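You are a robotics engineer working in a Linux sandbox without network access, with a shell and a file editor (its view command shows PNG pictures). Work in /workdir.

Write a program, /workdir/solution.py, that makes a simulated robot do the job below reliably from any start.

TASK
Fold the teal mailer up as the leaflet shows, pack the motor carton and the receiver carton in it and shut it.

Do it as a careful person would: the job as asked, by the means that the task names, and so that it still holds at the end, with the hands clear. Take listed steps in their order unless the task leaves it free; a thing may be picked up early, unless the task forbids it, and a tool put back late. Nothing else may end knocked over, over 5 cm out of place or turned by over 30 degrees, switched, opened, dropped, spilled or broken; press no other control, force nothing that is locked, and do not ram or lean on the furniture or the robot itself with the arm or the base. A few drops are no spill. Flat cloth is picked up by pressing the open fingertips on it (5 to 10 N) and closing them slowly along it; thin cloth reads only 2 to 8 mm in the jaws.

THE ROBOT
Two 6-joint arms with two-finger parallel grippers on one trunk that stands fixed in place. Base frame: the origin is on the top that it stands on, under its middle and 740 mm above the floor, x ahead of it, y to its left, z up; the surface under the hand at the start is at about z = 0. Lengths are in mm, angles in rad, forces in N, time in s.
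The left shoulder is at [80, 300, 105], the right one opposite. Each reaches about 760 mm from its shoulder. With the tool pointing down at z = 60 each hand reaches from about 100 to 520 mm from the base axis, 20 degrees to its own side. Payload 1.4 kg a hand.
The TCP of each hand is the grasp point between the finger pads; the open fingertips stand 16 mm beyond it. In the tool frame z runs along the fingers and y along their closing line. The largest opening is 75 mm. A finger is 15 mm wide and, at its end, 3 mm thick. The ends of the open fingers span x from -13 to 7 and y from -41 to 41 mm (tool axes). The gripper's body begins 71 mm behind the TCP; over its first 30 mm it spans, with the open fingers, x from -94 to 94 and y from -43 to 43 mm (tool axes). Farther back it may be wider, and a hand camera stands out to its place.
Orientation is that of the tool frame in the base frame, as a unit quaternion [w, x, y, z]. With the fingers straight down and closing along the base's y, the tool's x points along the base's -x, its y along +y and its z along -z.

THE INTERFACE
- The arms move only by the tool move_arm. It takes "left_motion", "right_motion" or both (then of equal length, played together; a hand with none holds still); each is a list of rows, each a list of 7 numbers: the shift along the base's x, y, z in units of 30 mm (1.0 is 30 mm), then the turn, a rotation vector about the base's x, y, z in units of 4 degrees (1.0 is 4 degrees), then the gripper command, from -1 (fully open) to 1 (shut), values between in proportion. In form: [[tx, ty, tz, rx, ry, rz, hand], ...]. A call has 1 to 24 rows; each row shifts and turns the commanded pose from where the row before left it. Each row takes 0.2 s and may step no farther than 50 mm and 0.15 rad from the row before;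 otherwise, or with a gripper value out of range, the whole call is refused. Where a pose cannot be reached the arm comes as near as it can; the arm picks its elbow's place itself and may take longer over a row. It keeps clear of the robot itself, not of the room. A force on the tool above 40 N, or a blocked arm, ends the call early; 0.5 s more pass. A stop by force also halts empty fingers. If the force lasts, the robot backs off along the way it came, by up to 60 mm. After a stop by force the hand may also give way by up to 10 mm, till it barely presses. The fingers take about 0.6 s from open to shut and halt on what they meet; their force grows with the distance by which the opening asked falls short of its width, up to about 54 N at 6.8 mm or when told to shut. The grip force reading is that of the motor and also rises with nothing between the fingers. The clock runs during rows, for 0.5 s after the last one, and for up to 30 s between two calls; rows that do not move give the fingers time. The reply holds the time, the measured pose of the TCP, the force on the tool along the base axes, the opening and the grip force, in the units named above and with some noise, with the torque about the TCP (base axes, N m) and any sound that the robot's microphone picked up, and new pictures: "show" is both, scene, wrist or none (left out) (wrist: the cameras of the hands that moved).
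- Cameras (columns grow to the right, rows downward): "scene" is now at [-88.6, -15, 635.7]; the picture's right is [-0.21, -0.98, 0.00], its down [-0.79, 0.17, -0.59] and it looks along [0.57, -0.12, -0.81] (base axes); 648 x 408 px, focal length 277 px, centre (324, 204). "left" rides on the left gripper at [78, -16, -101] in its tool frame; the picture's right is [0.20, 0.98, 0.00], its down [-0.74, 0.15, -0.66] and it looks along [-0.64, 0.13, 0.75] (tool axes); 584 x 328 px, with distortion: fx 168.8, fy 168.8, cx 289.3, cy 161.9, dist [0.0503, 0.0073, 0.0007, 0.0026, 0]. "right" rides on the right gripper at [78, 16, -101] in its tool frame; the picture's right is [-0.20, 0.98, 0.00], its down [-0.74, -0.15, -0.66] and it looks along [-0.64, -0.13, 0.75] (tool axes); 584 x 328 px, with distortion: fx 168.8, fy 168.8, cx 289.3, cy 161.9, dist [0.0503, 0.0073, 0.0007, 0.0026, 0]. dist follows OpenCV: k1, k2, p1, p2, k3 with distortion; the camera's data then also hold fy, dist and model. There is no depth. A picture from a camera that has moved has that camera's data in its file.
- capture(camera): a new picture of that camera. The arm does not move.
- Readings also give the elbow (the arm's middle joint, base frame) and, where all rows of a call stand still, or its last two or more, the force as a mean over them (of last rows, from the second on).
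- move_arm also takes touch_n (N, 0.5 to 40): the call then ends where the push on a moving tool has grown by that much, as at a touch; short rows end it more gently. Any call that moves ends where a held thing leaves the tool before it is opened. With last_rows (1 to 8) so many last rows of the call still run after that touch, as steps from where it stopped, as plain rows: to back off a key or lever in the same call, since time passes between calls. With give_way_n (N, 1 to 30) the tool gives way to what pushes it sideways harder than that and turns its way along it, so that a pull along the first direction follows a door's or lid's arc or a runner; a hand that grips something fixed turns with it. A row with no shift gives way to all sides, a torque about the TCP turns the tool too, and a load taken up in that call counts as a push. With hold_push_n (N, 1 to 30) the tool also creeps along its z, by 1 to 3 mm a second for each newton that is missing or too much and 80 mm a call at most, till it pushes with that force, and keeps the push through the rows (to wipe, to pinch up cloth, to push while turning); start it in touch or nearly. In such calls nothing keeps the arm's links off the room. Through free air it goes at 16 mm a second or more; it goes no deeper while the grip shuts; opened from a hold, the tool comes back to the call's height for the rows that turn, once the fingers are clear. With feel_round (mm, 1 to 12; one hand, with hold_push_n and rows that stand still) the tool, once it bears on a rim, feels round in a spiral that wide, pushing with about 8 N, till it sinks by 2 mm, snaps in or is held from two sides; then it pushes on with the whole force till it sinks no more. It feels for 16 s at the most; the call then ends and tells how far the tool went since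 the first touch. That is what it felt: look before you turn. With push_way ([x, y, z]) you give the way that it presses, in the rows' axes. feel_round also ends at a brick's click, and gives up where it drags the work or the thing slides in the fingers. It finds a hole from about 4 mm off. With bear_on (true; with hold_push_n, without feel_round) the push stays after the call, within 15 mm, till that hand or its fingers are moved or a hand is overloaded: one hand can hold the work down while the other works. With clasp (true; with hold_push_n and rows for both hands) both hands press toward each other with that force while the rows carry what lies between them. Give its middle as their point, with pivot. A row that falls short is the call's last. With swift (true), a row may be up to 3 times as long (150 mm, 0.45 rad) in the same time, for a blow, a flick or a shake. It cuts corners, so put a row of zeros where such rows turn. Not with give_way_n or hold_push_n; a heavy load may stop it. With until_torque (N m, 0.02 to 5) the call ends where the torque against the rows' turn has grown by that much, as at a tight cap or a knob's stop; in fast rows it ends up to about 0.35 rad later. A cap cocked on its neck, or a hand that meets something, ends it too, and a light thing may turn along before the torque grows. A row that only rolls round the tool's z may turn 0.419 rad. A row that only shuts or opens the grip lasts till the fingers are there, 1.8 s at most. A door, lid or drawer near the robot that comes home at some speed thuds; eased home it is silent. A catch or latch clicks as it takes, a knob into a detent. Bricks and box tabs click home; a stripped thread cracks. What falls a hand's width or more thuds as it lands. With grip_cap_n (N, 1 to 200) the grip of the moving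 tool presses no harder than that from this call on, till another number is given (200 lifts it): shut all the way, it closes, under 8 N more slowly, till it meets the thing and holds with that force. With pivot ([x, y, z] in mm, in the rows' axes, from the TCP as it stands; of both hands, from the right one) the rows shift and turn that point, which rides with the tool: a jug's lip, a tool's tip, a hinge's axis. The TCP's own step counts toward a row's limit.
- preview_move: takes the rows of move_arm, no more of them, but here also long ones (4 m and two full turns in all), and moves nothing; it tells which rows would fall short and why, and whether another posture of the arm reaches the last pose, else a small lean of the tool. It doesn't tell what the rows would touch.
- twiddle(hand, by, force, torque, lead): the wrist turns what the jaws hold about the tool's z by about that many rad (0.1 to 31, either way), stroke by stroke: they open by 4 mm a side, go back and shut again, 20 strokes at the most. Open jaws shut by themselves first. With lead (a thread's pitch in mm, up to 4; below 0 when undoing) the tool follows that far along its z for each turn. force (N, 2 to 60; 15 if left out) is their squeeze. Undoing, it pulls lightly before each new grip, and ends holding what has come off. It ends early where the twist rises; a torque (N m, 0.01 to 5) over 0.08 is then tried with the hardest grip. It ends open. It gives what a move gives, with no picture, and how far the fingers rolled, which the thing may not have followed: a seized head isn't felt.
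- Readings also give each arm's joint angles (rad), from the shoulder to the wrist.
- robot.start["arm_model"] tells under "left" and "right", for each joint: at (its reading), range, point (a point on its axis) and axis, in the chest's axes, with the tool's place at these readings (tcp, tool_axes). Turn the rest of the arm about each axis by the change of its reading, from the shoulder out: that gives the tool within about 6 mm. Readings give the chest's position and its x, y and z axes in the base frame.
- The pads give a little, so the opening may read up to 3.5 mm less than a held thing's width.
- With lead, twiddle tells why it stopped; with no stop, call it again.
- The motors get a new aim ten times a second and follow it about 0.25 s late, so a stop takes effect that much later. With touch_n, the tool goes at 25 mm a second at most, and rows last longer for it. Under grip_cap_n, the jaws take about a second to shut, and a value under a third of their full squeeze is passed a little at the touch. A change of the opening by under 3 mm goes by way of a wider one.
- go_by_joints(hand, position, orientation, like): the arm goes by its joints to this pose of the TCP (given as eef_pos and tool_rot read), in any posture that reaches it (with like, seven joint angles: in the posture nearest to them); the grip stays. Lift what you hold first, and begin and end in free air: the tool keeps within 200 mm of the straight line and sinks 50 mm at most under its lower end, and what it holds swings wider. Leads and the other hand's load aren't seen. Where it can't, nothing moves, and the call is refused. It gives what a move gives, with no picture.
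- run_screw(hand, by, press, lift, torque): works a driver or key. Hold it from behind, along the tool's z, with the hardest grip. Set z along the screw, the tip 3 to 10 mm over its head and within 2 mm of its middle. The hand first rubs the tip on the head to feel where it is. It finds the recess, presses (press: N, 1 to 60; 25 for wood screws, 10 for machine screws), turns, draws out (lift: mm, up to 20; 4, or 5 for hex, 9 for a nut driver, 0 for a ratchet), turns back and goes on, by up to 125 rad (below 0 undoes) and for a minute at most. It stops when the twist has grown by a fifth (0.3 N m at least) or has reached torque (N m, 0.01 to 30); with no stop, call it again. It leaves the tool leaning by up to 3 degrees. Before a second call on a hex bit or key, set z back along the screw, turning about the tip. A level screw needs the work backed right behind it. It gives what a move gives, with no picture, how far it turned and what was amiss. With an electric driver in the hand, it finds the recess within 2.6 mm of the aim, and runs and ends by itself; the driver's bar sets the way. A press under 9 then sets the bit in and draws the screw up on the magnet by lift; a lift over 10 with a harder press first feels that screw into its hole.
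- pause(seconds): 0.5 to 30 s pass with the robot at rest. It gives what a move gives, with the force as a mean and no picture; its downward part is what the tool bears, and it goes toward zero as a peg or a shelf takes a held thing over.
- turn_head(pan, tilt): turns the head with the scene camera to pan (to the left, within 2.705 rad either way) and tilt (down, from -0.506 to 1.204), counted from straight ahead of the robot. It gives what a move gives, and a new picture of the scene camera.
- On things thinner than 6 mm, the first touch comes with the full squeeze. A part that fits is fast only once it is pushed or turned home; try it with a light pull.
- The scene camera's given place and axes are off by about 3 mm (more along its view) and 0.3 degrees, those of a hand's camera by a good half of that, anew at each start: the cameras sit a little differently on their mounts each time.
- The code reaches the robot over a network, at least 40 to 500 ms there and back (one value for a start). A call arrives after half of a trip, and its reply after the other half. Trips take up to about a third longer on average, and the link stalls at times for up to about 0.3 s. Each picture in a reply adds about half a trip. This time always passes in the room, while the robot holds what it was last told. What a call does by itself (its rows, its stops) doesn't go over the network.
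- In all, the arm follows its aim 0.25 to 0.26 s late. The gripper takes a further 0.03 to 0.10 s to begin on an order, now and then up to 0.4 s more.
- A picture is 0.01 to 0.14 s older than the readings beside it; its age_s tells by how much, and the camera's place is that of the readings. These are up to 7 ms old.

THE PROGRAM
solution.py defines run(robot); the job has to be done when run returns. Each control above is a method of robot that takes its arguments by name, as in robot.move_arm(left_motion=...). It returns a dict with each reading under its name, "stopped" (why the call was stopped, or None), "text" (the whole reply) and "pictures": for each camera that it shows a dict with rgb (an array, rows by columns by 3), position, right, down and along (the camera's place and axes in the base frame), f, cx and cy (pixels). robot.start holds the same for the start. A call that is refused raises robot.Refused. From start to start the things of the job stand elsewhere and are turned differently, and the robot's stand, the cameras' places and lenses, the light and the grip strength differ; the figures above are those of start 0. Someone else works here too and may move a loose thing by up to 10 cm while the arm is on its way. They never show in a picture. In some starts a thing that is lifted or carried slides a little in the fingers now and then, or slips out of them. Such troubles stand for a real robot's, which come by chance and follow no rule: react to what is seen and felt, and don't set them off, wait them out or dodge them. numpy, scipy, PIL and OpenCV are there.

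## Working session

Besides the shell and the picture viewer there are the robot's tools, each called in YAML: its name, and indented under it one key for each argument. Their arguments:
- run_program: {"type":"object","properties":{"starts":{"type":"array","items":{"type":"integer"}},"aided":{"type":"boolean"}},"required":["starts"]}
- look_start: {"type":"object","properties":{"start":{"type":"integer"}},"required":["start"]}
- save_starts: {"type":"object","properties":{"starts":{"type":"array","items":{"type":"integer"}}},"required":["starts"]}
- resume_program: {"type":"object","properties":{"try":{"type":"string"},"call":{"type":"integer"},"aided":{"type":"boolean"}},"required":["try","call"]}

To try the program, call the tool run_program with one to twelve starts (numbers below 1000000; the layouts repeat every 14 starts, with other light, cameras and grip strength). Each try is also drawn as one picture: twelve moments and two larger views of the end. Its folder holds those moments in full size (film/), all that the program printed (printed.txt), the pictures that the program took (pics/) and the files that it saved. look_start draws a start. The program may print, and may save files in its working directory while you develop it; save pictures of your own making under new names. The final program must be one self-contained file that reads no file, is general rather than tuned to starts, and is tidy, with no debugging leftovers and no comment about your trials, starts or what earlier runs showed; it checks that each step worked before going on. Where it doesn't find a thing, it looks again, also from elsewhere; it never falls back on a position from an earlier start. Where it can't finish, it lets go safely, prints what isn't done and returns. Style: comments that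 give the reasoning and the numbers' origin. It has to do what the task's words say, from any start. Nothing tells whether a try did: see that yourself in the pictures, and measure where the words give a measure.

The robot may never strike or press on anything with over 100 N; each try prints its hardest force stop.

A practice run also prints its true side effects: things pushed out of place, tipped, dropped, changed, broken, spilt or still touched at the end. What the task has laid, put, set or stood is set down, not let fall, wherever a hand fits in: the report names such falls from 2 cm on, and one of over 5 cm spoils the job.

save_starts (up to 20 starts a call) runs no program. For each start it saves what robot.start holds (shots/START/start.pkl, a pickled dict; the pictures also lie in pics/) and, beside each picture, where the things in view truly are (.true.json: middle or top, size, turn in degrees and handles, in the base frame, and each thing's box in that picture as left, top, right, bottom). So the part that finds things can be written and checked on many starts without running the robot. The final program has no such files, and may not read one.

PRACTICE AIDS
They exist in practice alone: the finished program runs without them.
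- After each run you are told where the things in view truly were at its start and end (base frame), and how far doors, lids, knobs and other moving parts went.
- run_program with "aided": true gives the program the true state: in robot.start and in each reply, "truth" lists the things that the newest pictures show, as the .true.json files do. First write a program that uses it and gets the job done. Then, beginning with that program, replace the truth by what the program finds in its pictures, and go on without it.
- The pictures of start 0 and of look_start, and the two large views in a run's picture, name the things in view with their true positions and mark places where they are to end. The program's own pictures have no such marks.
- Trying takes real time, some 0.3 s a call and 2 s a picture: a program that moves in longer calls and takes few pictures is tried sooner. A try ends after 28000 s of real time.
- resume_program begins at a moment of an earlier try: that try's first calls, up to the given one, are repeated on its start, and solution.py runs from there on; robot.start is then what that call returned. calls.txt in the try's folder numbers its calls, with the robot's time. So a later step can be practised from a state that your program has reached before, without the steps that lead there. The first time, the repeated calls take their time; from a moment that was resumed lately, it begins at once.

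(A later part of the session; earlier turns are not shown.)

```bash
cd /workdir; cat dev/n4.py; cat dev/n1.py; cat dev/b.sh; cat dev/kit.py; cat src/g_run.py
```

```text
def full(J,tag=''):
    R=J.hands.robot; R.capture(camera='scene'); A=R.angles(1); H=J.hands; F=Frame(R.place()+J.eyes.state['d0'],'left')
    log(tag,f'#{R.n} t{R.t:.1f}',R.place(),{sh(k):v for k,v in A.items() if k in('front','back','left front ear','left back ear','right back ear','lid')},*[(F.local(H.tip(h)).round(),(F.axes.T@H.force(h)).round()) for h in HANDS],H.reading['right_contact_force'])
def run(robot):
    J=begin(robot,Folder); HELP[0]=True; self=J; H=J.hands
    def main():
        self.swing(0); keep(J,'swung')
        f, g = self.frame("right"), self.frame("left")
        def under_lid(a):
            u, z = arc(173, a, np.interp(a, [0, 60, 90, 130], [30, 20, 8, 3]))
            pose = (180, np.interp(a, [0, 20, 90, 150], [64, 68, 55, 30]), np.interp(a, [80, 120], [0, -10]))
            return f.way((u, np.interp(a, [60, 90], [35, 42]), z), pose, 0)
        def on_wall(a, force=0, off=3):
            u, z = arc(52, a, off); b=max(a,165) if force>5 else a
            return f.way((u, 20, z), (180, np.interp(a,[130,146],[32,15]), -5), 0, force * np.array([-sind(b), 0, cosd(b)]))
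        self.press("left", g, (-8, 55), (90, 0, 33), 18, 90)
        H.go({"right": [f.way((222, 130, 60), (180, 64, 5), 0), f.way((222, 105, -25), (180, 64, 0), 0),
                        f.way((222, 35, -38), (180, 64, 0), 0)]}, step=25)
        H.go({"right": [under_lid(a) for a in np.linspace(0, 76, 10)]}, step=25, rest=1)
        H.go({"right": [under_lid(a) for a in np.linspace(76, 32, 6)]}, step=25)
        self.release("left", 40)
        H.go({"left": g.way((0, 137, 50), (180, 28, 0), 0)})
        self.press("left", g, (0, 137), (180, 28, 0), 20, 40)
        H.go({"right": [under_lid(a) for a in np.linspace(32, 130, 13)]}, step=25, rest=1)
        H.go({"right": [on_wall(130, 2, 6), on_wall(138, 4)]}, step=15, rest=1); full(J,4); keep(J,'press')
        for a,F in ((143,10),(146,16),(149,22),(152,27)):
            H.go({"right": on_wall(a,F)}, step=6, rest=1); full(J,F); H.take(H.robot.pause(seconds=3)); full(J,'  later')
        H.go({"right": [on_wall(a) for a in np.linspace(146, 125, 3)]},step=20)
        H.go({"right": [Way(on_wall(a).tip+f.axes@[0,15,0],on_wall(120).R) for a in np.linspace(120, 85, 3)]
              + [moved(on_wall(85, 0, 15), f.axes @ [20, 130, 20])]}, step=20)
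        self.release("left"); self.park(); full(J,'free'); self.look({"back": 83}); keep(J,'done')
    guarded(main)
def run(robot):
    J=begin(robot,Folder); HELP[0]=True; PEEK.update(('front_wall','back_wall','side_wall','seat','tuck_flap','wing','shut')); steps(J)
#!/bin/bash
cd /workdir/dev; cat ../src/[a-g]_*.py kit.py "$@" > /workdir/solution.py; python3 -m py_compile /workdir/solution.py; date


import inspect, pickle, time, os, traceback, builtins
np.set_printoptions(precision=1,suppress=True,linewidth=200)
LOG=[None]; VERB=[1]; CK={}
def log(*a):
    if LOG[0] is None: LOG[0]=open('log.txt','w')
    builtins.print(*a,file=LOG[0],flush=True)
def print(*a): builtins.print(*a); log('PRINT',*a)
def short(n):
    n=n[12:]
    for a,b in(('inner wall','inner'),('outer wall','outer'),('wall top','top'),('lid wing','wing'),('tuck flap','tuck'),(' wall','')): n=n.replace(a,b)
    return n
class Spy:
    def __init__(s,robot): s.r=robot; s.start=robot.start; s.Refused=robot.Refused; s.n=0; s.truth={}; s.t0=time.time(); s.all=dict(robot.start); s.note(robot.start)
    def note(s,r):
        for t in r.get('truth',[]): s.truth[t['name']]=dict(t,n=s.n)
    def __getattr__(s,k):
        f=getattr(s.r,k)
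        def g(**a):
            r=f(**a); s.n+=1; s.note(r); s.t=r.get('t',s.t); s.all={**s.all,**r}
            ex=[l for l in r['text'].split('\n') if l and not any(k in l.split(':')[0] for k in('left_','right_','chest','head pan','allow a turn','pictures','taken','truth','so far')) and not l.startswith('t:')]
            if ex: log(f'  #{s.n} TEXT',[l[:260] for l in ex])
            if r.get('pictures'): pickle.dump(dict(r={k:v for k,v in s.all.items() if k!='arm_model'},truth=s.truth,n=s.n),open(f'look{s.n:03d}.pkl','wb'),protocol=4)
            return r
        return g
    def place(s):
        m=s.truth.get('teal mailer'); return np.array([*m['centre'][:2],wrap(m['yaw']+90)]) if m else np.zeros(3)
    def angles(s,back=0): return {short(n):t['now'] for n,t in sorted(s.truth.items()) if 'now' in t and n.startswith('teal') and t['n']>=s.n-back}
def after(cls,name,fn):
    old=getattr(cls,name)
    def new(s,*a,**k):
        r=old(s,*a,**k); fn(s,r,*a,**k); return r
    setattr(cls,name,new)
def before(cls,name,fn):
    old=getattr(cls,name)
    def new(s,*a,**k):
        fn(s,*a,**k); return old(s,*a,**k)
    setattr(cls,name,new)
def unreach(s,h,goal,miss,q):
    if getattr(s,'un',None)!=(s.robot.n,h): log('  UNREACH',h,goal.tip,round(miss,1),np.round(q,2).tolist())
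    s.un=(s.robot.n,h)
before(Hands,'out_of_reach',unreach)
def elbow(s,rows,options):
    if 'left' in rows[0]:
        a=s.arm['left']; q=s.joints('left'); ey=0
        for r in rows[::2]:
            g=r['left'][1]; q=a.solve(g.tip-TIP*g.R[:,2],g.R,q)[0]; ey=max(ey,a.chain(q)[2][2][1])
        if ey>350: log('  ELBOW',round(ey))
before(Hands,'send',elbow)
def went(s,r,moves,*a,**k):
    if VERB[0]>1:
        for h in moves:
            f=Frame(JOB[0].eyes.place(),h); t=s.tip(h)
            log(f" #{s.robot.n} t{s.reading['t']:.0f}",h[0],f.local(t),'err',f.axes.T@(t-s.goal[h].tip),'F',(f.axes.T@s.force(h)).round(),'w',s.width(h))
after(Hands,'go',went)
PEEK=set()
def peek(s,r,moves,*a,**k):
    f=[f for f in inspect.stack()[2:5] if f.function!='new'][0]
    if f.function in PEEK and k.get('rest'):
        R=s.robot; R.capture(camera='scene'); A=R.angles(); old=s.__dict__.setdefault('old',{}); ch={n:a for n,a in A.items() if abs(a-old.get(n,0))>3}; old.update(ch); h=list(moves)[-1]; F=Frame(R.place()+JOB[0].eyes.state['d0'],h)
        log(f"   peek#{R.n} {f.function}:{f.lineno}",R.place(),R.truth['teal mailer']['tilt'],h[0],F.local(s.tip(h)).round(),'F',(F.axes.T@s.force(h)).round(),'w',s.width(h),' '.join(f'{sh(n)}={a:.0f}' for n,a in ch.items()))
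after(Hands,'go',peek)
HELP=[False]
def sh(n): return n.replace('left ','L').replace('right ','R').replace('front ear','fe').replace('back ear','be')
def told(s,r,*a,**k):
    R=s.hands.robot; A=R.angles(len(a)); old=s.__dict__.setdefault('old',{}); d=s.place()-R.place(); d[2]=wrap(d[2]); d=d-s.state.get('d0',0)
    ch={n:a for n,a in A.items() if n in s.state and (abs(a-old.get(n,(0,0))[0])>3 or abs(s[n]-a-old.get(n,(0,0))[1])>3)}; old.update({n:(a,s[n]-a) for n,a in ch.items()})
    fr=[f.function for f in inspect.stack()[2:6] if f.function not in('look','new','<lambda>')][0]
    log(f"#{R.n} t{R.t:.0f} {fr}",R.place().round(),'err',d,'tilt',R.truth.get('teal mailer',{}).get('tilt'),' '.join(f"{sh(n)}={a:.0f}({s[n]-a:+.0f})" for n,a in ch.items()))
    s.__dict__.setdefault('hist',{})[R.n]=(s.__dict__.get('prior'),dict(s.state),set(s.locked),len(a)+1,fr); pickle.dump((s.hands.robot.start['arm_model'],s.hist),open('states.pkl','wb'))
    if HELP[0] and 'd0' in s.state and A:
        bad={n:a for n,a in A.items() if n in s.state and n not in s.locked and abs(s[n]-a)>(20 if n.split()[-1] in('ear','top','inner') else 10 if n.split()[-1] in('wing','tuck','outer') else 6)}
        if np.hypot(*d[:2])>4 or abs(d[2])>3: bad.update(zip(('x','y','yaw'),R.place()+s.state['d0']))
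        if bad: log('   OVERRIDE',*map(sh,bad)); s.state.update(bad)
def prior(s,*a): s.prior=dict(s.state)
before(Eyes,'look',prior)
after(Eyes,'find_blank',told)
after(Eyes,'look',told)
def cal(s,r,views):
    told(s,r); d=s.place()-s.hands.robot.place(); d[2]=0; s.state['d0']=d; log('CAL',r,*[arm_errors(s.state,h) for h in HANDS],*[np.array([s[c,k] for k in range(6)]) for c in('scene',)+HANDS])
after(Eyes,'calibrate',cal)
def cart(s,r,name,*a):
    R=s.hands.robot; t=R.truth.get(name+' carton')
    log(f'#{R.n} t{R.t:.0f} CARTON',name,t and (t['centre'],t['yaw'],t['tilt']),a[-1], None if r is None or not t else np.array([r['x']-t['centre'][0],r['y']-t['centre'][1],wrap(2*(r['yaw']-t['yaw']))/2]))
after(Eyes,'find_carton',cart); after(Eyes,'check_carton',cart)
JOB=[None]
def keep(s,what,*a,**k):
    H=s.hands; R=H.robot; log(f'== #{R.n} t{H.reading["t"]:.0f} real {time.time()-R.t0:.0f}',what)
    g=lambda w:(w.tip,w.R,w.width,w.force)
    CK.setdefault(R.n,pickle.dumps(dict(command=H.command,heading=H.heading,goal={h:g(w) for h,w in H.goal.items()},truth=R.truth,
        reading={k:v for k,v in H.reading.items() if k!='pictures'},state=s.eyes.state,locked=s.eyes.locked,job={k:v for k,v in s.__dict__.items() if k not in('hands','eyes','holding')},holding=s.holding and (s.holding[0],(*s.holding[1].origin[:2],s.holding[1].yaw),s.holding[2]))))
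    pickle.dump(CK,open('ck.pkl','wb'))
before(Worker,'until',keep)
def locate(robot):
    import glob
    for p in sorted(glob.glob('/workdir/runs/*/ck.pkl'))[::-1]:
        try: K=pickle.load(open(p,'rb'))
        except Exception: continue
        for n,c in K.items():
            r=pickle.loads(c)['reading']
            if abs(r['t']-robot.start['t'])<1.5 and all(np.abs(np.array(r[k])-robot.start[k]).max()<1 for k in('left_eef_pos','right_eef_pos') if k in robot.start) and n>3 and p.split('/')[-2].split('_')[1] in STARTS.get(round(robot.start['t']),p): return p.split('/')[-2],n
STARTS={}
def begin(robot,cls,resume=None):
    R=Spy(robot); R.t=0
    if resume is None and robot.start.get('t',0)>1: resume=locate(robot); log('RESUME',resume,sorted(robot.start))
    if resume:
        CK.update({n:c for n,c in pickle.load(open(f'/workdir/runs/{resume[0]}/ck.pkl','rb')).items() if n<=resume[1]}); c=pickle.loads(CK[resume[1]])
        for k,v in c['reading'].items(): robot.start.setdefault(k,v)
        robot.start['arm_model']=c['reading']['arm_model']
    J=JOB[0]=cls(R); H=J.hands
    if resume:
        R.n=resume[1]; R.truth=c['truth']; H.command=c['command']; H.heading=c['heading']; H.goal={h:Way(*w) for h,w in c['goal'].items()}; J.eyes.state=c['state']; J.eyes.locked=c['locked']; J.__dict__.update(c['job']); k=c['holding']; J.holding=k and (k[0],Frame(k[1],k[0]),k[2])
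        for h in HANDS: H.arm[h]=H.model[h].corrected(arm_errors(c['state'],h))
    return J
def guarded(f):
    try: f()
    except Exception: log(traceback.format_exc()); builtins.print(traceback.format_exc()[-300:])
    log('END real',round(time.time()-JOB[0].hands.robot.t0))
def steps(J,first=0,last=5):
    def f():
        for step in (J.wake,J.clear_bench,J.fold_tray,J.pack_all,J.close_lid)[first:last]: step()
        builtins.print('DONE')
    guarded(f)


def run(robot):
    job = Folder(robot)
    steps = [("get ready", job.wake), ("clear the bench", job.clear_bench), ("fold the tray", job.fold_tray),
             ("pack the cartons", job.pack_all), ("shut the mailer", job.close_lid)]
    for n, (_, step) in enumerate(steps):
        try:
            step()
        except (GiveUp, robot.Refused) as trouble:
            job.withdraw()
            print(f"Stopped at {trouble}. Not done: {', '.join(name for name, _ in steps[n:])}.")
            return
    print("The mailer is folded, packed and shut.")
```

```bash
cd /workdir; cat src/d_job.py src/e_cartons.py
```

```text
# --------------------------------------------------------------------------- getting about

# Places of the mailer are (x, y, yaw). At HOME the lid points away from the robot.
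HOME = (235, -20, 0)
WALL = 430              # y of the room's wall beside the left arm, at its nearest
# Postures, as (tip, (cam, roll, pitch)) in a Frame. Those for the calibration pictures are like
# those of the work and differ enough to tell the joints' offsets apart.
PARKED = ((-20, 235, 110), (150, 20, 10))
SURVEY = [((260, 80, 50), (120, 50, 10)), ((190, 90, 50), (180, 60, -10)), ((270, 80, 80), (160, 60, 40)),
          ((300, 210, 140), (110, -30, 50)), ((230, 170, 80), (80, -30, 50)), ((230, 140, 50), (90, 40, 30)),
          ((235, 90, 80), (70, -10, 20)), ((230, 210, 110), (120, -10, -10)), ((255, 100, 50), (160, 0, 30)),
          ((255, 110, 50), (230, 20, 0))]
LOOKOUTS = [(215, 240), (215, 360), (390, 315), (330, 155)]


class Worker:
    """What all parts of the job share."""

    def __init__(self, robot):
        self.hands = Hands(robot)
        self.eyes = Eyes(self.hands)
        self.calibrated = False
        self.holding = None     # (hand, frame, angle) while a hand holds the front wall

    def until(self, what, done, attempt, tries=3):
        """Makes attempts, each told its number, until `done` says so."""
        for n in range(tries + 1):
            try:
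                if done():
                    return
                if n < tries:
                    attempt(n)
            except Setback as trouble:
                print(f"{what}: {trouble}")
                self.withdraw()
                if self.calibrated:
                    self.look_round()
        raise GiveUp(what)

    def withdraw(self):
        """Lets go of whatever is held, a carton after lowering it, and backs both hands out."""
        H, self.holding = self.hands, None
        for h in HANDS:
            moves = []
            if H.width(h) > max(35, H.goal[h].width + 3):
                moves += [lambda: self.lower(h, H.goal[h].tip * [1, 1, 0] + 6 * UP)]
            moves += [lambda: H.go({h: Way(width=min(OPEN, H.width(h) + 14), force=(0, 0, 0))}, rest=2),
                      lambda: H.go({h: Way(H.goal[h].tip - 50 * H.goal[h].R[:, 2] + [5, 0, 0])}, step=15),
                      lambda: H.go({h: Way(np.maximum(H.goal[h].tip, [170, -999, 100]))}, step=15),
                      lambda: H.go({h: H.route(h, self.parked(h))}, step=25)]
            for move in moves:
                try:
                    move()
                except Setback as trouble:
                    print(f"withdrawing the {h} hand: {trouble}")

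    def lower(self, h, tip):
        """Goes down toward a place until what is held bears on something. Tells whether it got there."""
        H = self.hands
        while H.goal[h].tip[2] > tip[2] + 0.1 and H.tip(h)[2] < H.goal[h].tip[2] + 6:
            H.go({h: Way(np.r_[tip[:2], max(tip[2], H.goal[h].tip[2] - 14)])}, step=7)
        H.go({h: Way(force=(0, 0, -3))}, rest=1)
        return H.tip(h)[2] < tip[2] + 6

    def frame(self, h, spin=0):
        return Frame(self.eyes.place() + [0, 0, spin], h)

    def look(self, expected=(), hands=HANDS):
        """Looks at the mailer. What the pictures cannot tell is taken to be as expected. A hand
        that holds the mailer is too near and too bent by its load to see it well."""
        self.eyes.state.update(expected)
        self.eyes.look(*[h for h in hands if not self.holding or h != self.holding[0]])

    def look_round(self):
        for n in range(len(LOOKOUTS)):
            try:
                return self.look()
            except Setback:
                self.look_out(n)
        raise GiveUp("finding the mailer")

    def look_out(self, n):
        """Takes the arms to one of several postures that hide and show different parts of the bench."""
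        H, (x, y) = self.hands, LOOKOUTS[n % len(LOOKOUTS)]
        H.go({h: H.route(h, Frame((0, -25, 0), h).way((x, y, 125), (180, 10, 0), 0)) for h in HANDS}, rest=1)

    def parked(self, h):
        return Frame(HOME, h).way(*PARKED, 0)

    def park(self, *hands):
        self.hands.go({h: self.parked(h) for h in hands or HANDS}, rest=1)

    def room(self, h, ways):
        """The least gap (mm) that the arm leaves to the post, its own column and the room's wall on
        these way points. A degree short of a joint's limit counts as 4 mm."""
        arm, q = self.hands.arm[h], self.hands.joints(h)
        post, least = np.vstack([points for points, _ in POST.values()]), np.inf
        for way in ways:
            q, miss = arm.solve(way.tip - TIP * way.R[:, 2], way.R, q)
            parts = body(arm, q, way.width)
            gaps = [4 * np.degrees(min((q - arm.limits[:, 0]).min(), (arm.limits[:, 1] - q).min())) - 10 * miss]
            for name, (points, radius) in parts.items():
                gaps += [WALL - points[:, 1].max() - radius, cdist(points, post).min() - radius - POST["post"][1]]
                if name not in ("column", "upper arm", "elbow", "forearm"):
                    gaps += [cdist(points, parts[own][0]).min() - radius - parts[own][1] for own in ("column", "upper arm")]
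            least = min(least, *gaps)
        return least

    def calibrate(self, attempt):
        """The joint readings are off by degrees. Both hands look at the flat blank from several
        postures, and all errors are fitted to those pictures and the scene's together."""
        H, eyes, views = self.hands, self.eyes, []
        if not eyes.find_blank():
            self.look_out(attempt + 2)
            if not eyes.find_blank():
                raise Setback("the mailer is not in sight")
        before = eyes.place()
        for place, pose in SURVEY:
            H.go({h: Frame((0, 0, 0), h).way(place, pose, 0) for h in HANDS}, rest=1, show="wrist")
            views += [View(h, H.reading["pictures"][h], H) for h in HANDS]
        self.park()
        views.append(eyes.find_blank())
        if not views[-1] or np.abs(wrap(eyes.place() - before)).max() > 2.5:
            raise Setback("the mailer has moved")
        self.calibrated = eyes.calibrate(views)

    def wake(self):
        H = self.hands
        H.go({h: H.route(h, self.parked(h)) for h in HANDS})
        H.take(H.robot.turn_head(pan=0, tilt=1.2))
        self.until("calibrating the arms", lambda: self.calibrated, self.calibrate)


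# --------------------------------------------------------------------------- the cartons

# Where each hand keeps a carton out of the way of the folding, with the bearing of its camera.
SHELF = {"left": ((250, 288), 230), "right": ((235, -390), 215)}
# In the tray a carton lies lengthwise from front to back, this far from the middle, which leaves a
# finger's room on either side. The hand leans back so that its wide side clears the upright lid.
BERTH = {"motor": (1, -29), "receiver": (1, 29)}
PACKING_PITCH = 22


class Packer(Worker):
    def find(self, name):
        for n in range(len(LOOKOUTS) + 1):
            if n:
                self.look_out(n - 1)
            for camera in ("scene", "left" if name == "receiver" else "right") if n else ("scene",):
                carton = self.eyes.find_carton(name, camera)
                if carton:
                    return carton
        raise Setback(f"the {name} carton is not in sight")

    def on_carton(self, place, cam, pitch, height, width):
        """The fingertips 6 mm above a carton's underside. A leaning hand takes it a little to the
        camera's side of its middle, which brings the pads to the middle."""
        return Way([place[0] + 0.4 * pitch * cosd(cam), place[1] + 0.4 * pitch * sind(cam), height + 6],
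                   attitude(cam, 0, pitch), width)

    def roomiest(self, h, place, cams, pitches, width):
        """Of these ways to come down on a place, the one with the most room: room, cam, pitch."""
        options = []
        for cam in cams:
            for pitch in pitches:
                above, low = (self.on_carton(place, cam, pitch, z, width) for z in (60, 0))
                room = self.room(h, self.hands.route(h, above) + [low])
                options.append((min(room, 50) - 0.05 * abs(pitch - 10), cam, pitch))
        return max(options)

    def slide_out(self, h, name, carton):
        """Where the open hand has no room, the shut fingertips press on the carton and slide it
        toward the open bench."""
        H, start = self.hands, np.array([carton["x"], carton["y"]])
        way = unit([240, 170 * SIGN[h]] - start)
        room, cam, pitch = self.roomiest(h, start, range(0, 360, 20), (-40, -25, -10, 0), 0)
        top = CARTONS[name].size[2]
        at = lambda d, z, force=(0, 0, 0): Way([*(start + d * way), top + z], attitude(cam, 0, pitch), 0, force)
        H.go({h: H.route(h, at(0, 45))})
        H.go({h: [at(0, 8), at(0, 0, (0, 0, -5))]}, step=10, rest=1)
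        H.go({h: [at(5, 0, (*(2 * way), -5)), at(120, 0, (*(2 * way), -5)), at(120, 0), at(120, 50)]}, step=10)

    def pick(self, h, name, carton, pitches):
        """Grips a carton across its short side and lifts it just off the bench. Gives the hand's
        pitch, or None where none of these pitches has room."""
        H, place = self.hands, (carton["x"], carton["y"])
        room, cam, pitch = self.roomiest(h, place, carton["yaw"] + np.array([0, 180]), pitches, OPEN)
        if room < 20 or np.hypot(*place) < 230 and place[0] < 140:
            return None
        H.go({h: H.route(h, self.on_carton(place, cam, pitch, 50, OPEN))}, rest=1)
        seen = self.eyes.check_carton(name, carton, h)
        if not seen:
            raise Setback(f"the {name} carton has moved")
        place, cam = (seen["x"], seen["y"]), cam + wrap(seen["yaw"] - carton["yaw"])
        H.go({h: [self.on_carton(place, cam, pitch, z, OPEN) for z in (28, 0)]}, step=14, rest=1)
        if H.tip(h)[2] > 13:
            raise Setback(f"a finger has come down on the {name} carton")
        H.go({h: Way(width=CARTONS[name].size[1] - 7)}, rest=3)
        H.go({h: Way(H.goal[h].tip + 14 * UP)}, step=10)
        self.check_grip(h, name)
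        return pitch

    def check_grip(self, h, name):
        if abs(self.hands.width(h) - CARTONS[name].size[1] + 1) > 3.5:
            raise Setback(f"the {name} carton is not in the grip")

    def set_down(self, h, name, way):
        """Lowers the carton until it bears on what is under it, lets go and rises."""
        H = self.hands
        if not self.lower(h, way.tip):
            raise Setback(f"the {name} carton has come down on something")
        H.go({h: Way(width=CARTONS[name].size[1] + 9, force=(0, 0, 0))}, rest=2)
        H.go({h: [Way(way.tip + 25 * UP), Way(way.tip + 85 * UP - 20 * way.R[:, 2])]}, step=20)

    def shelve(self, h, name, carton):
        """Moves a carton to where it is out of the way and easy to take."""
        H, pitch = self.hands, self.pick(h, name, carton, (0, 10, 20))
        if pitch is None:
            self.slide_out(h, name, carton)
        else:
            H.go({h: H.route(h, self.on_carton(*SHELF[h], pitch, 14, H.goal[h].width))}, step=22)
            self.check_grip(h, name)
            self.set_down(h, name, self.on_carton(*SHELF[h], pitch, 0, None))
        H.go({h: H.route(h, self.parked(h))})

    def clear_bench(self):
        """The turning blank and the low hands need the bench from y = -300 to 230."""
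        for name in CARTONS:
            carton = {}

            def aside():
                carton.update(self.find(name))
                return carton["y"] > 268 and carton["x"] > 180 or carton["y"] < -345

            self.until(f"moving the {name} carton aside", aside, lambda n: self.shelve(self.nearer(carton), name, carton), 5)
        self.hands.go({h: self.hands.route(h, self.parked(h)) for h in HANDS})

    def nearer(self, carton):
        return "left" if carton["y"] > self.eyes["y"] else "right"

    def pack(self, name):
        H, carton = self.hands, self.find(name)
        h = self.nearer(carton)
        if self.pick(h, name, carton, (PACKING_PITCH,)) is None:
            return self.shelve(h, name, carton)
        f, yaw = self.frame("left"), self.eyes["yaw"]
        at = lambda v, z: self.on_carton(f.point((BERTH[name][0], v, 0)), yaw + 180, PACKING_PITCH, z, H.goal[h].width)
        # The carton travels low and rises only beside the tray, whose walls are 64 mm high.
        H.go({h: H.route(h, at(135 * SIGN[h], 14))}, step=22)
        self.check_grip(h, name)
        self.look(hands=())
        f, yaw = self.frame("left"), self.eyes["yaw"]
        H.go({h: [at(125 * SIGN[h], 76), at(BERTH[name][1], 76)]}, step=22)
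        self.check_grip(h, name)
        self.set_down(h, name, at(BERTH[name][1], CARD))
        self.park()
        self.look()

    def pack_all(self):
        for name in CARTONS:
            self.until(f"packing the {name} carton", lambda: self.eyes.shows_inside(name, "scene"), lambda n: self.pack(name), 6)
```

```bash
cd /workdir; cat src/b_sight.py
```

```text
# --------------------------------------------------------------------------- the things

# The blank as measured in rectified pictures, in the mailer's frame (u toward the lid, v to the
# side). Each panel: the panel it hangs on, a point of the crease, its axis, and the outline.
CARD = 3.0
PANELS = {
    "base": (None, (0, 0), None, [(49, 83), (-49, 83)]),
    "front": ("base", (-49, 0), (0, 1, 0), [(-49, 80), (-109.5, 80), (-109.5, 10.5), (-102, 7.4), (-99, 1)]),
    "back": ("base", (49, 0), (0, -1, 0), [(110, 80), (49, 80)]),
    "lid": ("back", (110, 0), (0, -1, 0), [(203.5, 72.5), (110, 72.5)]),
    "tuck": ("lid", (203.5, 0), (0, -1, 0),
             [(259, 42), (257.5, 51), (253.5, 58.5), (247, 64), (238, 67), (203.5, 67.3)]),
}
EAR = [(52, 79.7), (107.3, 79.7), (106.5, 100.5), (91.5, 124.3), (57, 124.3), (52.5, 120)]
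SIDE_PANELS = {
    "front ear": ("front", (0, 79.7), (1, 0, 0), [(-u, v) for u, v in EAR[::-1]]),
    "back ear": ("back", (0, 79.7), (1, 0, 0), EAR),
    "outer": ("base", (0, 83.3), (1, 0, 0), [(-49.8, 83), (49.8, 83), (49.8, 144.3), (-49.8, 144.3)]),
    "top": ("outer", (0, 144.3), (1, 0, 0), [(-45.8, 144.3), (45.8, 144.3), (45.8, 151), (-45.8, 151)]),
    "inner": ("top", (0, 151), (1, 0, 0), [(-45.8, 151), (45.8, 151), (42.8, 209.8), (-42.8, 209.8)]),
    "wing": ("lid", (0, 71.4), (1, 0, 0),
             [(113, 71.4), (197.5, 71.4), (179, 124), (154.3, 124), (146.6, 119.8), (132.6, 108.5),
              (125.3, 100.5), (118.6, 90.5), (115, 80.8)]),
}
CREASES = {name: (np.array([*point, CARD / 2]), np.array(axis))
           for name, (_, point, axis, _) in {**PANELS, **SIDE_PANELS}.items() if axis}


def fold(p, **angles):
    """Where a point of the flat blank gets to when its creases turn, the nearest crease first."""
    for name, angle in angles.items():
        point, axis = CREASES[name.replace("_", " ")]
        p = point + turn_deg(axis, angle) @ (p - point)
    return p


def spin(**angles):
    """How a panel is turned by those creases."""
    R = np.eye(3)
    for name, angle in angles.items():
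        R = turn_deg(CREASES[name.replace("_", " ")][1], angle) @ R
    return R


class Solid:
    """A thing with flat faces of one colour. Faces run anticlockwise as seen from outside."""

    def __init__(self, name, faces, corners):
        self.name, self.faces = name, faces
        samples = []
        for k, face in enumerate(faces):
            for i, j in zip(face, np.roll(face, -1)):
                count = max(1, int(np.linalg.norm(corners[i] - corners[j]) / 5))
                samples += [(k, i, j, (n + 0.5) / count) for n in range(count)]
        samples = np.array(samples)
        self.face, self.start, self.end = samples[:, :3].astype(int).T
        self.along = samples[:, 3:]

    def edge_points(self, corners, chosen):
        k = self.along[chosen]
        return corners[self.start[chosen]] * (1 - k) + corners[self.end[chosen]] * k


class Mailer(Solid):
    """Its state is x, y, yaw, pitch (tipped forward) and each crease's angle."""

    def __init__(self):
        self.panels = {}
        for name, (parent, point, axis, half) in PANELS.items():
            self.panels[name] = (parent, point, axis, half + [(u, -v) for u, v in half[::-1]])
        for side, s in SIGN.items():
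            for name, (parent, point, axis, outline) in SIDE_PANELS.items():
                self.panels[f"{side} {name}"] = (f"{side} {parent}" if parent in SIDE_PANELS else parent,
                                                 (0, s * point[1]), (s, 0, 0), [(u, s * v) for u, v in outline[::s]])
        self.flat = {name: np.array([(u, v, z) for z in (CARD, 0) for u, v in panel[3]], float)
                     for name, panel in self.panels.items()}
        faces, first = [], 0
        for corners in self.flat.values():
            n = len(corners) // 2
            faces += [first + np.arange(n), first + n + np.arange(n)[::-1]]
            first += 2 * n
        super().__init__("mailer", faces, np.vstack(list(self.flat.values())))

    def corners(self, state):
        tipped = turn_deg([0, -1, 0], state["pitch"])
        lift = 49 * abs(sind(state["pitch"]))
        placed = {"base": (turn_deg(UP, state["yaw"]) @ tipped, np.array([state["x"], state["y"], lift]))}
        for name, (parent, point, axis, _) in self.panels.items():
            if parent:
                (R, t), point = placed[parent], np.array([*point, CARD / 2])
                turned = R @ turn_deg(axis, state[name])
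                placed[name] = (turned, t + (R - turned) @ point)
        return np.vstack([self.flat[name] @ R.T + t for name, (R, t) in placed.items()])


class Carton(Solid):
    """Its state is x, y, yaw (of its long side) and z (of its underside)."""

    def __init__(self, name, size):
        self.size = np.array(size, float)
        self.local = np.array([(x, y, z) for z in (1, 0) for x, y in ((.5, .5), (-.5, .5), (-.5, -.5), (.5, -.5))])
        faces = [[0, 1, 2, 3]] + [[i, i + 4, (i + 1) % 4 + 4, (i + 1) % 4] for i in range(4)]
        super().__init__(name, [np.array(face) for face in faces], self.local * size)

    def corners(self, state):
        return (self.local * self.size) @ turn_deg(UP, state["yaw"]).T + [state["x"], state["y"], state["z"]]


def tint(name, rgb):
    """How strongly each pixel has a thing's colour: as a difference of channels, which mixes
    evenly across an edge, and as a share of the brightness, which holds in shadow. The share is
    scaled so that 1 lies about midway between the thing and the bench."""
    r, g, b = np.moveaxis(rgb, -1, 0)
    if name == "mailer":        # teal; neither the blue carton nor anything grass green
        strength = g - r - 1.5 * np.maximum(0, b - 1.1 * g) - 2 * np.maximum(0, 0.7 * g - b)
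        return strength, strength / (g + r + 8) / 0.11
    if name == "receiver":      # blue
        return b - g, (b - g) / (b + g + 8) / 0.07
    strength = np.minimum(r - g, 1.6 * (g - b))      # orange; not the red tray
    return strength, strength / (r + g + 8) / 0.14


# --------------------------------------------------------------------------- the robot's shape

def line(a, b, count=2):
    return np.linspace(a, b, count)


def body(arm, q, width):
    """The parts of an arm as measured in pictures: name -> (points, radius round them)."""
    p, R, points, axes = arm.chain(q)
    tool = lambda local: p + np.asarray(local, float) @ R.T
    side = np.sign(points[0][1])
    parts = {
        "column": (line(points[0] * [1, 1, 0] + [0, 0, 25], points[1] + [0, 0, 25], 4), 48),
        "upper arm": (line(points[1], points[2], 8), 35),
        "elbow": (points[2] + line(-20 * axes[2], 20 * axes[2]) + [0, 0, 20], 58),
        "forearm": (line(points[2] + [0, 0, 45], points[3], 8), 33),
        "wrist": (np.array([points[3] - 30 * axes[3], points[3] + 30 * axes[3],
                            points[4] + 45 * unit(points[4] - points[5])]), 38),
        "neck": (tool(line([-44, 0, -95], [-44, 0, -190], 4)), 31),
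        "rail": (tool([(x, y, -74) for x in (-84, -40, 4) for y in (-36, 0, 36)]), 11),
        "stalk": (tool(line([-20, 0, -119], [85, -16 * side, -114], 5)), 8),
        "camera": (tool([[87, -17 * side, -111]]), 23),
    }
    for s in (1, -1):
        y = s * width / 2
        parts["finger", s] = (tool([(0, y, 12), (3, y + 8 * s, -62), (-84, y + 8 * s, -62), (-82, y + 8 * s, -46)]), 6)
    return parts


# The head's post rises from a round foot at the origin and leans back.
POST = {"foot": (np.array([[0.0, 0, 20]]), 50), "post": (line([0, 0, 60], [-80, 0, 420], 12), 27)}


# --------------------------------------------------------------------------- seeing

class View:
    """A picture redrawn for an ideal camera in the same place. A plan is redrawn as looking
    straight down, 2 mm to the pixel on the bench, with x upward."""

    def __init__(self, name, picture, hands, plan=False):
        self.name, self.centre, self.plan = name, np.array(picture["position"], float), plan or name == "scene"
        self.axes = orthonormal(np.column_stack([picture["right"], picture["down"], picture["along"]]))
        K = np.array([[picture["f"], 0, picture["cx"] - 0.5],
                      [0, picture.get("fy", picture["f"]), picture["cy"] - 0.5], [0, 0, 1]])
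        if self.plan:
            self.redraw = self.axes.T @ np.array([[0, -1, 0], [-1, 0, 0], [0, 0, -1.0]])
            # From x = 600 back to -80, short of the leaflet's teal drawings, and y = 500 to -580.
            self.f, self.size, self.middle = self.centre[2] / 2, (540, 340), ([500, 600] - self.centre[1::-1]) / 2
        else:
            self.redraw, self.f, self.size, self.middle = np.eye(3), K[0, 0], picture["rgb"].shape[1::-1], K[:2, 2]
        ideal = np.array([[self.f, 0, self.middle[0]], [0, self.f, self.middle[1]], [0, 0, 1]])
        maps = cv2.initUndistortRectifyMap(K, np.array(picture.get("dist", np.zeros(5)), float),
                                           self.redraw.T, ideal, self.size, cv2.CV_32FC1)
        self.rgb = cv2.GaussianBlur(cv2.remap(picture["rgb"].astype(np.float32), *maps, cv2.INTER_LINEAR), (0, 0), 0.6)
        rays = np.dstack([*np.meshgrid(*map(np.arange, self.size)) - self.middle[:, None, None], np.full(self.size[::-1], self.f)])
        ahead = (rays @ self.redraw[2] > 0).astype(np.uint8)
        self.inside = cv2.erode(cv2.remap(np.ones(picture["rgb"].shape[:2], np.uint8), *maps, cv2.INTER_NEAREST) & ahead,
                                np.ones((5, 5), np.uint8))
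        self.rgb *= ahead[..., None]
        self.joints = {h: (hands.model[h], hands.fine_joints(h), hands.width(h)) for h in HANDS}

    def aim(self, state):
        """The camera's true place and axes for the arm's and the mount's errors in the state."""
        error = np.array([state[self.name, k] for k in range(6)])
        centre, axes = self.centre + self.axes @ error[:3], self.axes @ turn(np.radians(error[3:])) @ self.redraw
        if self.name == "scene":
            return centre, axes
        model, q, _ = self.joints[self.name]
        play = np.radians([state.get((self, k), 0) for k in range(6)])
        (p, R), (true_p, true_R) = model.pose(q), model.corrected(arm_errors(state, self.name)).pose(q + play)
        return true_p + true_R @ R.T @ (centre - p), true_R @ R.T @ axes

    def pixels(self, seen):
        return self.middle + self.f * seen[:, :2] / np.maximum(seen[:, 2:], 1e-3)

    def prepare(self, solid, state, margin=5):
        """Finds the pixels of the solid's colour, and those where the robot or the mailer may hide it."""
        self.pose = centre, axes = self.aim(state)
        self.strength, self.share = tint(solid.name, self.rgb)
        self.free = self.inside & (solid.name == "mailer" or tint("mailer", self.rgb)[1] < 1)
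        beyond = np.inf if self.plan else np.linalg.norm([state["x"], state["y"], 0] - centre) + 130
        ring = np.array([(cosd(a), sind(a)) for a in range(0, 360, 30)])
        parts = list(POST.values())
        for h, (model, q, width) in self.joints.items():
            parts += [part for name, part in body(model.corrected(arm_errors(state, h)), q, width).items()
                      if h != self.name or name not in ("camera", "stalk")]
        for points, radius in parts:
            seen = (points - centre) @ axes
            seen = seen[(seen[:, 2] > 10) & (np.linalg.norm(seen, axis=1) < beyond + radius)]
            if len(seen):
                first = np.cross(seen, [0.01, 1, 0.0])
                across = [v / np.linalg.norm(v, axis=1)[:, None] for v in (first, np.cross(seen, first))]
                rim = (seen[:, None] + (radius + margin) * ring @ np.stack(across, 1)).reshape(-1, 3)
                outline = np.clip(self.pixels(rim[rim[:, 2] > 5]), -3000, 3000).astype(np.int32)
                cv2.fillConvexPoly(self.free, cv2.convexHull(outline), 0)
        # What has the colour is not the robot, whatever the model says. Print and slots are filled in.
        self.coloured = ((self.share > 1) & (self.strength > 3)).astype(np.uint8)
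        cv2.drawContours(self.coloured, cv2.findContours(self.coloured, cv2.RETR_EXTERNAL, cv2.CHAIN_APPROX_SIMPLE)[0], -1, 1, -1)
        self.vote = cv2.resize(np.where(self.coloured, 1, -1.0 * self.free).astype(np.float32), None, fx=0.5, fy=0.5,
                               interpolation=cv2.INTER_AREA)
        distance = centre[2] if self.plan else np.linalg.norm([state["x"], state["y"], 30] - centre)
        self.pixel_area = (2 * distance / self.f) ** 2

    def outline(self, solid, corners, pose, scale=1.0):
        """The solid's silhouette, and which faces look at the camera."""
        seen = (corners - pose[0]) @ pose[1]
        picture = np.zeros((int(self.size[1] * scale), int(self.size[0] * scale)), np.uint8)
        first = np.array([face[:3] for face in solid.faces])
        a, b, c = seen[first.T]
        facing = (np.cross(b - a, c - b) * a).sum(1) < 0
        for face, front in zip(solid.faces, facing):
            if front:
                polygon = seen[face]
                if polygon[:, 2].min() < 15:
                    polygon = cut_off(polygon, 15)
                if len(polygon):
                    cv2.fillPoly(picture, [(((self.pixels(polygon) + 0.5) * scale - 0.5) * 16).astype(np.int32)], 1, shift=4)
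        return picture, facing

    def agreement(self, solid, corners):
        """Area (mm2) of the silhouette that has the solid's colour, less that which has not. A rim
        of two pixels is let off, since cut edges are brown and a panel may be seen edge on."""
        silhouette, kernel = self.outline(solid, corners, self.pose, 0.5)[0], np.ones((3, 3), np.uint8)
        return self.pixel_area * (cv2.mean(self.vote, silhouette)[0] * cv2.countNonZero(silhouette)
                                  - self.vote[(silhouette > cv2.erode(silhouette, kernel)) & (self.vote < 0)].sum())

    def edges(self, solid, corners, pose, reach):
        """Looks across the silhouette, up to `reach` pixels, for where the colour ends. Gives the
        edge samples that found it, the pixels found, and the normals."""
        silhouette, facing = self.outline(solid, corners, pose)
        chosen = np.flatnonzero(facing[solid.face])
        seen = (solid.edge_points(corners, chosen) - pose[0]) @ pose[1]
        run = (corners[solid.end[chosen]] - corners[solid.start[chosen]]) @ pose[1]
        at = self.pixels(seen)
        run = self.pixels(seen + run / np.linalg.norm(run, axis=1)[:, None]) - at
        normal = np.c_[-run[:, 1], run[:, 0]] / (np.linalg.norm(run, axis=1)[:, None] + 1e-9)
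        pick = lambda image, p: map_coordinates(image, [p[..., 1], p[..., 0]], order=1, output=float)
        keep = ((seen[:, 2] > 25) & (pick(silhouette, at + 2 * normal) < 0.3) & (pick(silhouette, at + 4 * normal) < 0.3)
                & (pick(silhouette, at - 2 * normal) > 0.7))
        chosen, at, normal = chosen[keep], at[keep], normal[keep]
        steps = np.arange(-reach - 3, reach + 3.1, 0.5)
        across = at[:, None] + normal[:, None] * steps[:, None]
        strength, share, free = (pick(image, across) for image in (self.strength, self.share, self.free))
        k = np.arange(6, len(steps) - 6)
        fall = strength[:, :-4] - strength[:, 4:]
        good = (share[:, k - 4] > 1.2) & (share[:, k + 5] < 0.8) & (free[:, k + 5] > 0.9) & (strength[:, k - 4] > 5)
        merit = np.where(good, fall[:, k - 2] / np.maximum(strength[:, k - 4], 5) * np.exp(-0.5 * (steps[k] / reach) ** 2), 0)
        rows = np.flatnonzero(merit.max(1, initial=0) > 0.2)
        best = k[merit[rows].argmax(1)] if len(rows) else rows
        # The middle of the fall in colour, to a fraction of a pixel.
        near = best[:, None] + np.arange(-3, 4)
        weight = np.maximum(fall[rows[:, None], near - 2], 0) ** 3
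        found = (weight * steps[near]).sum(1) / weight.sum(1)
        return chosen[rows], at[rows] + normal[rows] * found[:, None], normal[rows]


def cut_off(polygon, depth):
    """The part of a polygon that lies at least so far in front of the camera."""
    kept = []
    for a, b in zip(polygon, np.roll(polygon, -1, 0)):
        if a[2] >= depth:
            kept.append(a)
        if (a[2] >= depth) != (b[2] >= depth):
            kept.append(a + (b - a) * (depth - a[2]) / (b[2] - a[2]))
    return np.array(kept)


PLAY = 0.15     # degrees by which a joint's offset differs from one posture to another


def arm_errors(state, hand):
    return np.array([state[hand, "arm", k] for k in range(11)])


def scan(views, solid, state, choices):
    """The state with the one of the changes that agrees best with the pictures, and by how much
    (mm2) that beats the first of them."""
    merit = []
    for change in choices:
        corners = solid.corners({**state, **change})
        merit.append(sum(view.agreement(solid, corners) for view in views))
    return {**state, **choices[int(np.argmax(merit))]}, max(merit) - merit[0]


def search(view, solid, state, turns, reach):
    """Slides the silhouette over a plan, up to `reach` mm, at each of the turns."""
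    pad, best = int(reach / 4), (-np.inf, state)
    vote = np.pad(view.vote, pad)
    for angle in turns:
        turned = {**state, "yaw": wrap(state["yaw"] + angle)}
        silhouette = view.outline(solid, solid.corners(turned), view.pose, 0.5)[0].astype(np.float32)
        _, merit, _, (column, row) = cv2.minMaxLoc(cv2.matchTemplate(vote, silhouette, cv2.TM_CCORR))
        if merit > best[0]:
            best = merit, {**turned, "x": state["x"] - 4 * (row - pad), "y": state["y"] - 4 * (column - pad)}
    return best[1]


def polish(views, solid, state, doubt, reaches, prior=None):
    """Fits the entries of the state that `doubt` names (with their standard deviations about the
    prior) to the edges in the pictures. Gives the state, the standard deviations that are left,
    and for each view the number of edge samples that fit."""
    play = {(view, k): PLAY for view in views if view.name in HANDS for k in range(6)}
    names, sd = [*doubt, *play], np.array([*doubt.values(), *play.values()], float)
    centre = np.array([(prior or state).get(name, 0) for name in names])
    x = (np.array([state.get(name, 0) for name in names]) - centre) / sd
    at = lambda x: {**state, **dict(zip(names, centre + x * sd))}
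    for reach in reaches:
        now = at(x)
        corners, poses = solid.corners(now), [view.aim(now) for view in views]
        found = [view.edges(solid, corners, pose, reach) for view, pose in zip(views, poses)]

        def misses(i, corners, pose):
            chosen, pixels, normals = found[i]
            seen = (solid.edge_points(corners, chosen) - pose[0]) @ pose[1]
            return ((views[i].pixels(seen) - pixels) * normals).sum(1)

        def slope(name, nudged):
            camera = name[0] if isinstance(name, tuple) else None
            moved = corners if camera else solid.corners(nudged)
            return np.concatenate([misses(i, moved, view.aim(nudged) if camera else poses[i]) - parts[i]
                                   if camera in (None, view, view.name) else 0 * parts[i] for i, view in enumerate(views)])

        parts = [misses(i, corners, pose) for i, pose in enumerate(poses)]
        miss = np.concatenate(parts)
        J = np.array([slope(name, {**now, name: now[name] + 0.01 * s}) / 0.01 for name, s in zip(names, sd)]).T
        # Neighbouring samples err alike, so each counts as if it were good to 1.5 pixels only.
        step, scale = np.zeros(len(x)), max(0.7, reach / 4)
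        for _ in range(6):
            weight = 1 / (1 + ((miss + J @ step) / scale) ** 2) / max(1.5, scale) ** 2
            normal = J.T @ (J * weight[:, None]) + np.eye(len(x))
            step = np.linalg.solve(normal, -J.T @ (weight * miss) - x)
        x = x + step
    fits = np.split(np.abs(miss + J @ step) < 1.5, np.cumsum([len(f[0]) for f in found])[:-1])
    fitted = {name: value for name, value in at(x).items() if name not in play}
    return fitted, dict(zip(doubt, sd * np.sqrt(np.diag(np.linalg.inv(normal))))), [int(f.sum()) for f in fits]
```

```bash
cd /workdir; cat src/c_eyes.py; cut -c1-230 runs/065_start*/log.txt | tail -30; ls runs | tail -12
```

```text
CARTONS = {"motor": Carton("motor", (62, 44, 20)), "receiver": Carton("receiver", (70, 46, 17))}
# How far the cameras' mounts (mm, degrees) and the arms (see Arm.corrected) may be off.
ERRORS = {("scene", k): sd for k, sd in enumerate([3, 3, 7, 0.3, 0.3, 0.3])}
ERRORS.update({(h, k): sd for h in HANDS for k, sd in enumerate([1.7, 1.7, 2, 0.17, 0.17, 0.17])})
ERRORS.update({(h, "arm", k): sd for h in HANDS for k, sd in enumerate([0.6, 0.5, 0.8, 2.5, 2.5, 3, 2, 4, 2, 0.4, 1])})
# The angles that each kind of crease can have, in the order of how much of the blank it turns.
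TRAVEL = {"back": (-12, 160), "lid": (-30, 110), "outer": (0, 110), "front": (0, 170), "tuck": (-20, 130),
          "wing": (-20, 170), "top": (0, 100), "inner": (0, 100), "ear": (-20, 170)}


class Eyes:
    """Keeps track of the mailer and finds the cartons."""

    def __init__(self, hands):
        self.hands, self.mailer = hands, Mailer()
        self.state = dict.fromkeys(["x", "y", "yaw", "pitch", *self.mailer.panels, *ERRORS], 0.0)
        self.locked = set()     # creases that can no longer turn

    def __getitem__(self, name):
        return self.state[name]

    def place(self):
        return np.array([self["x"], self["y"], wrap(self["yaw"])])

    def capture(self, camera, plan=False):
        reply = self.hands.take(self.hands.robot.capture(camera=camera))
        return View(camera, reply["pictures"][camera], self.hands, plan)

    def find_blank(self):
        """Looks for the flat blank all over the bench. Gives the view, or None."""
        view, state = self.capture("scene"), {**self.state, "x": 220, "y": -40}
        view.prepare(self.mailer, state, margin=12)
        state = search(view, self.mailer, state, range(0, 360, 6), 240)
        state, _, fits = polish([view], self.mailer, state, dict(x=50, y=50, yaw=20), (8, 5, 3, 3))
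        if fits[0] < 90:
            return None
        self.state = state
        return view

    def calibrate(self, views):
        """Fits all errors to pictures of the flat blank. Tells whether both arms' pictures fit."""
        for view in views:
            view.prepare(self.mailer, self.state)
        prior = {**self.state, **dict.fromkeys(ERRORS, 0.0)}
        state, _, fits = polish(views, self.mailer, self.state, {"x": 15, "y": 15, "yaw": 1.5, **ERRORS},
                                (30, 20, 14, 10, 6, 4, 3, 3), prior)
        if min(sum(n > 40 for n, view in zip(fits, views) if view.name == h) for h in HANDS) < 6:
            return False
        self.state = state
        for h in HANDS:
            self.hands.correct(h, arm_errors(state, h))
        return True

    def look(self, *hands):
        """Brings the mailer's state up to date from the scene camera and these hands' cameras."""
        self.follow([self.capture(camera) for camera in ("scene", *hands)])

    def follow(self, views):
        """An angle keeps its value unless another one explains clearly more of the pictures."""
        state, mailer = self.state, self.mailer
        creases = [(name, travel) for kind, travel in TRAVEL.items() for name in mailer.panels
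                   if name.split()[-1] == kind and name not in self.locked]
        for view in views:
            view.prepare(mailer, state)
        for turns, reach in ((range(-32, 33, 4), 130), (range(-4, 5, 2), 16)):
            state = search(views[0], mailer, state, turns, reach)
            state = polish(views[:1], mailer, state, dict(x=5, y=5, yaw=3), (4, 3))[0]
            for name, travel in creases:
                changed, gain = scan(views, mailer, state, [{}] + [{name: a} for a in range(*travel, 5)])
                if gain > 200 * len(views):
                    state = changed
        doubt = {"x": 5, "y": 5, "yaw": 3, **{name: 4 for name, _ in creases}}
        state, self.doubt, fits = polish(views, mailer, state, doubt, (6, 4, 3, 3))
        if sum(fits) < 35:
            raise Setback("the mailer is not in sight")
        self.state = state

    def find_carton(self, name, camera):
        """The carton's state from a new picture, or None."""
        carton, view = CARTONS[name], self.capture(camera, plan=True)
        state = {**self.state, "z": 0}
        view.prepare(carton, state)
        # The floor's wood has the motor carton's colour; rows that show much of it are off the bench.
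        floor = np.flatnonzero(view.coloured.sum(1) > 90)
        view.coloured[:floor.max(initial=-3) + 3] = 0
        _, _, stats, middles = cv2.connectedComponentsWithStats(view.coloured)
        centre, axes = view.pose
        best = 0.45 * carton.size[0] * carton.size[1], None
        for area, middle in zip(stats[:, cv2.CC_STAT_AREA], middles):
            if 150 < area < 2000:
                ray = axes @ np.r_[(middle - view.middle) / view.f, 1]
                x, y, _ = centre + ray * (carton.size[2] / 2 - centre[2]) / ray[2]
                found = search(view, carton, {**state, "x": x, "y": y}, range(0, 180, 12), 20)
                found, _, fits = polish([view], carton, found, dict(x=10, y=10, yaw=15), (3, 2, 2))
                merit = view.agreement(carton, carton.corners(found))
                if merit > best[0] and fits[0] >= 18:
                    best = merit, found
        return best[1]

    def check_carton(self, name, state, h):
        """The carton's state as the hand's camera sees it, or None if it is not about there."""
        carton, view = CARTONS[name], self.capture(h)
        view.prepare(carton, state)
        found, _, fits = polish([view], carton, state, dict(x=8, y=8, yaw=8), (14, 8, 4, 3))
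        return found if fits[0] >= 16 and view.agreement(carton, carton.corners(found)) > 500 else None

    def shows_inside(self, name, camera):
        """Whether a good part of the carton is seen through the tray's opening."""
        view = self.capture(camera, plan=True)
        view.prepare(CARTONS[name], self.state)
        rim = np.array([Frame(self.place(), "left").point((u, v, 61)) for u, v in ((47, 75), (-47, 75), (-47, -75), (47, -75))])
        opening = cv2.fillConvexPoly(0 * view.coloured, view.pixels((rim - view.pose[0]) @ view.pose[1]).astype(np.int32), 1)
        return (opening & view.coloured).sum() > 150
RESUME ('064_start1', 68) ['arm_model', 'chest axes', 'chest position', 'head pan, tilt', 'left_contact_force', 'left_eef_pos', 'left_elbow', 'left_grip_force', 'left_joint angles', 'left_moment', 'left_tool_rot', 'left_width', 'p
#77 t157 swing [237. -18.   1.] err [ 0.8 -0.9 -0.4] tilt 0 front=78(+0) Lfe=-10(+0) Rfe=-10(+0)
== #77 t157 real 48 swung
4 #90 t196.7 [239. -18.   2.] {'back': 137.2, 'front': 77.5, 'Lbe': -3.2, 'Lfe': -9.7, 'lid': 1.8, 'Rbe': -2.7} (array([  1., 139.,   0.]), array([  0.,   1., -17.])) (array([ 10., -19.,  42.]), array([-3.,  1., -5.])) [1.1, -0.7,
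== #90 t197 real 137 press
10 #92 t198.1 [239. -18.   2.] {'back': 141.1, 'front': 77.5, 'Lbe': -8.5, 'Lfe': -9.7, 'lid': 1.8, 'Rbe': -8.4} (array([  1., 139.,   0.]), array([  0.,   1., -17.])) (array([  7., -21.,  38.]), array([ -3.,   1., -12.])) [0.3, -
  later #94 t202.0 [239. -18.   2.] {'back': 143.7, 'front': 77.5, 'Lbe': -15.4, 'Lfe': -9.7, 'lid': 1.8, 'Rbe': -15.4} (array([  1., 139.,   0.]), array([  0.,   1., -17.])) (array([  6., -23.,  36.]), array([ -2.,   1., -12.])) 
16 #96 t203.4 [239. -18.   2.] {'back': 146.5, 'front': 77.5, 'Lbe': -21.4, 'Lfe': -9.7, 'lid': 1.8, 'Rbe': -21.4} (array([  1., 139.,   0.]), array([  0.,   1., -17.])) (array([  3., -24.,  33.]), array([ -4.,   1., -17.])) [1.2,
  later #98 t207.3 [239. -18.   2.] {'back': 149.3, 'front': 77.5, 'Lbe': -30.7, 'Lfe': -9.7, 'lid': 1.8, 'Rbe': -30.7} (array([  1., 139.,   0.]), array([  0.,   1., -17.])) (array([  1., -26.,  30.]), array([ -4.,   1., -15.])) 
22 #100 t208.7 [239. -18.   2.] {'back': 151.9, 'front': 73.7, 'Lbe': -38.5, 'Lfe': -9.7, 'lid': 0.2, 'Rbe': -38.5} (array([  1., 139.,   0.]), array([  0.,   1., -17.])) (array([ -2., -28.,  26.]), array([ -6.,   0., -21.])) [4.9
  later #102 t212.6 [239. -18.   2.] {'back': 161.1, 'front': 55.6, 'Lbe': -72.8, 'Lfe': -8.9, 'lid': -5.3, 'Rbe': -72.8} (array([  0., 139.,   0.]), array([  0.,   1., -17.])) (array([ -5., -35.,  19.]), array([ -5.,  -0., -17.])
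27 #104 t214.0 [239. -18.   2.] {'back': 162.4, 'front': 53.0, 'Lbe': -77.1, 'Lfe': -8.0, 'lid': -6.0, 'Rbe': -77.1} (array([  0., 139.,   0.]), array([  0.,   1., -17.])) (array([ -7., -37.,  16.]), array([ -7.,  -1., -21.])) [7.
  later #106 t217.9 [239. -18.   2.] {'back': 162.6, 'front': 52.6, 'Lbe': -78.4, 'Lfe': -7.9, 'lid': -6.0, 'Rbe': -78.4} (array([  0., 139.,   0.]), array([  0.,   1., -17.])) (array([ -8., -37.,  16.]), array([ -7.,  -1., -21.])
free #111 t227.9 [239. -18.   2.] {'Lbe': -43.5, 'Lfe': -7.9, 'Rbe': -43.5} (array([-14., 231., 113.]), array([ 0., -1., -3.])) (array([ -31., -241.,  110.]), array([-0.,  1., -2.])) [2.5, 1.3, 0.7]
#114 t228 main [239. -18.   2.] err [-0.2 -0.8 -0. ] tilt 0 Lbe=-44(+20) Rbe=-44(+18)
   OVERRIDE Lbe
== #114 t228 real 230 done
END real 230
060_start8
061_start0
061_start12
061_start6
061_start8
062_start1
062_start2
062_start3
062_start4
063_start1
064_start1
065_start1
```

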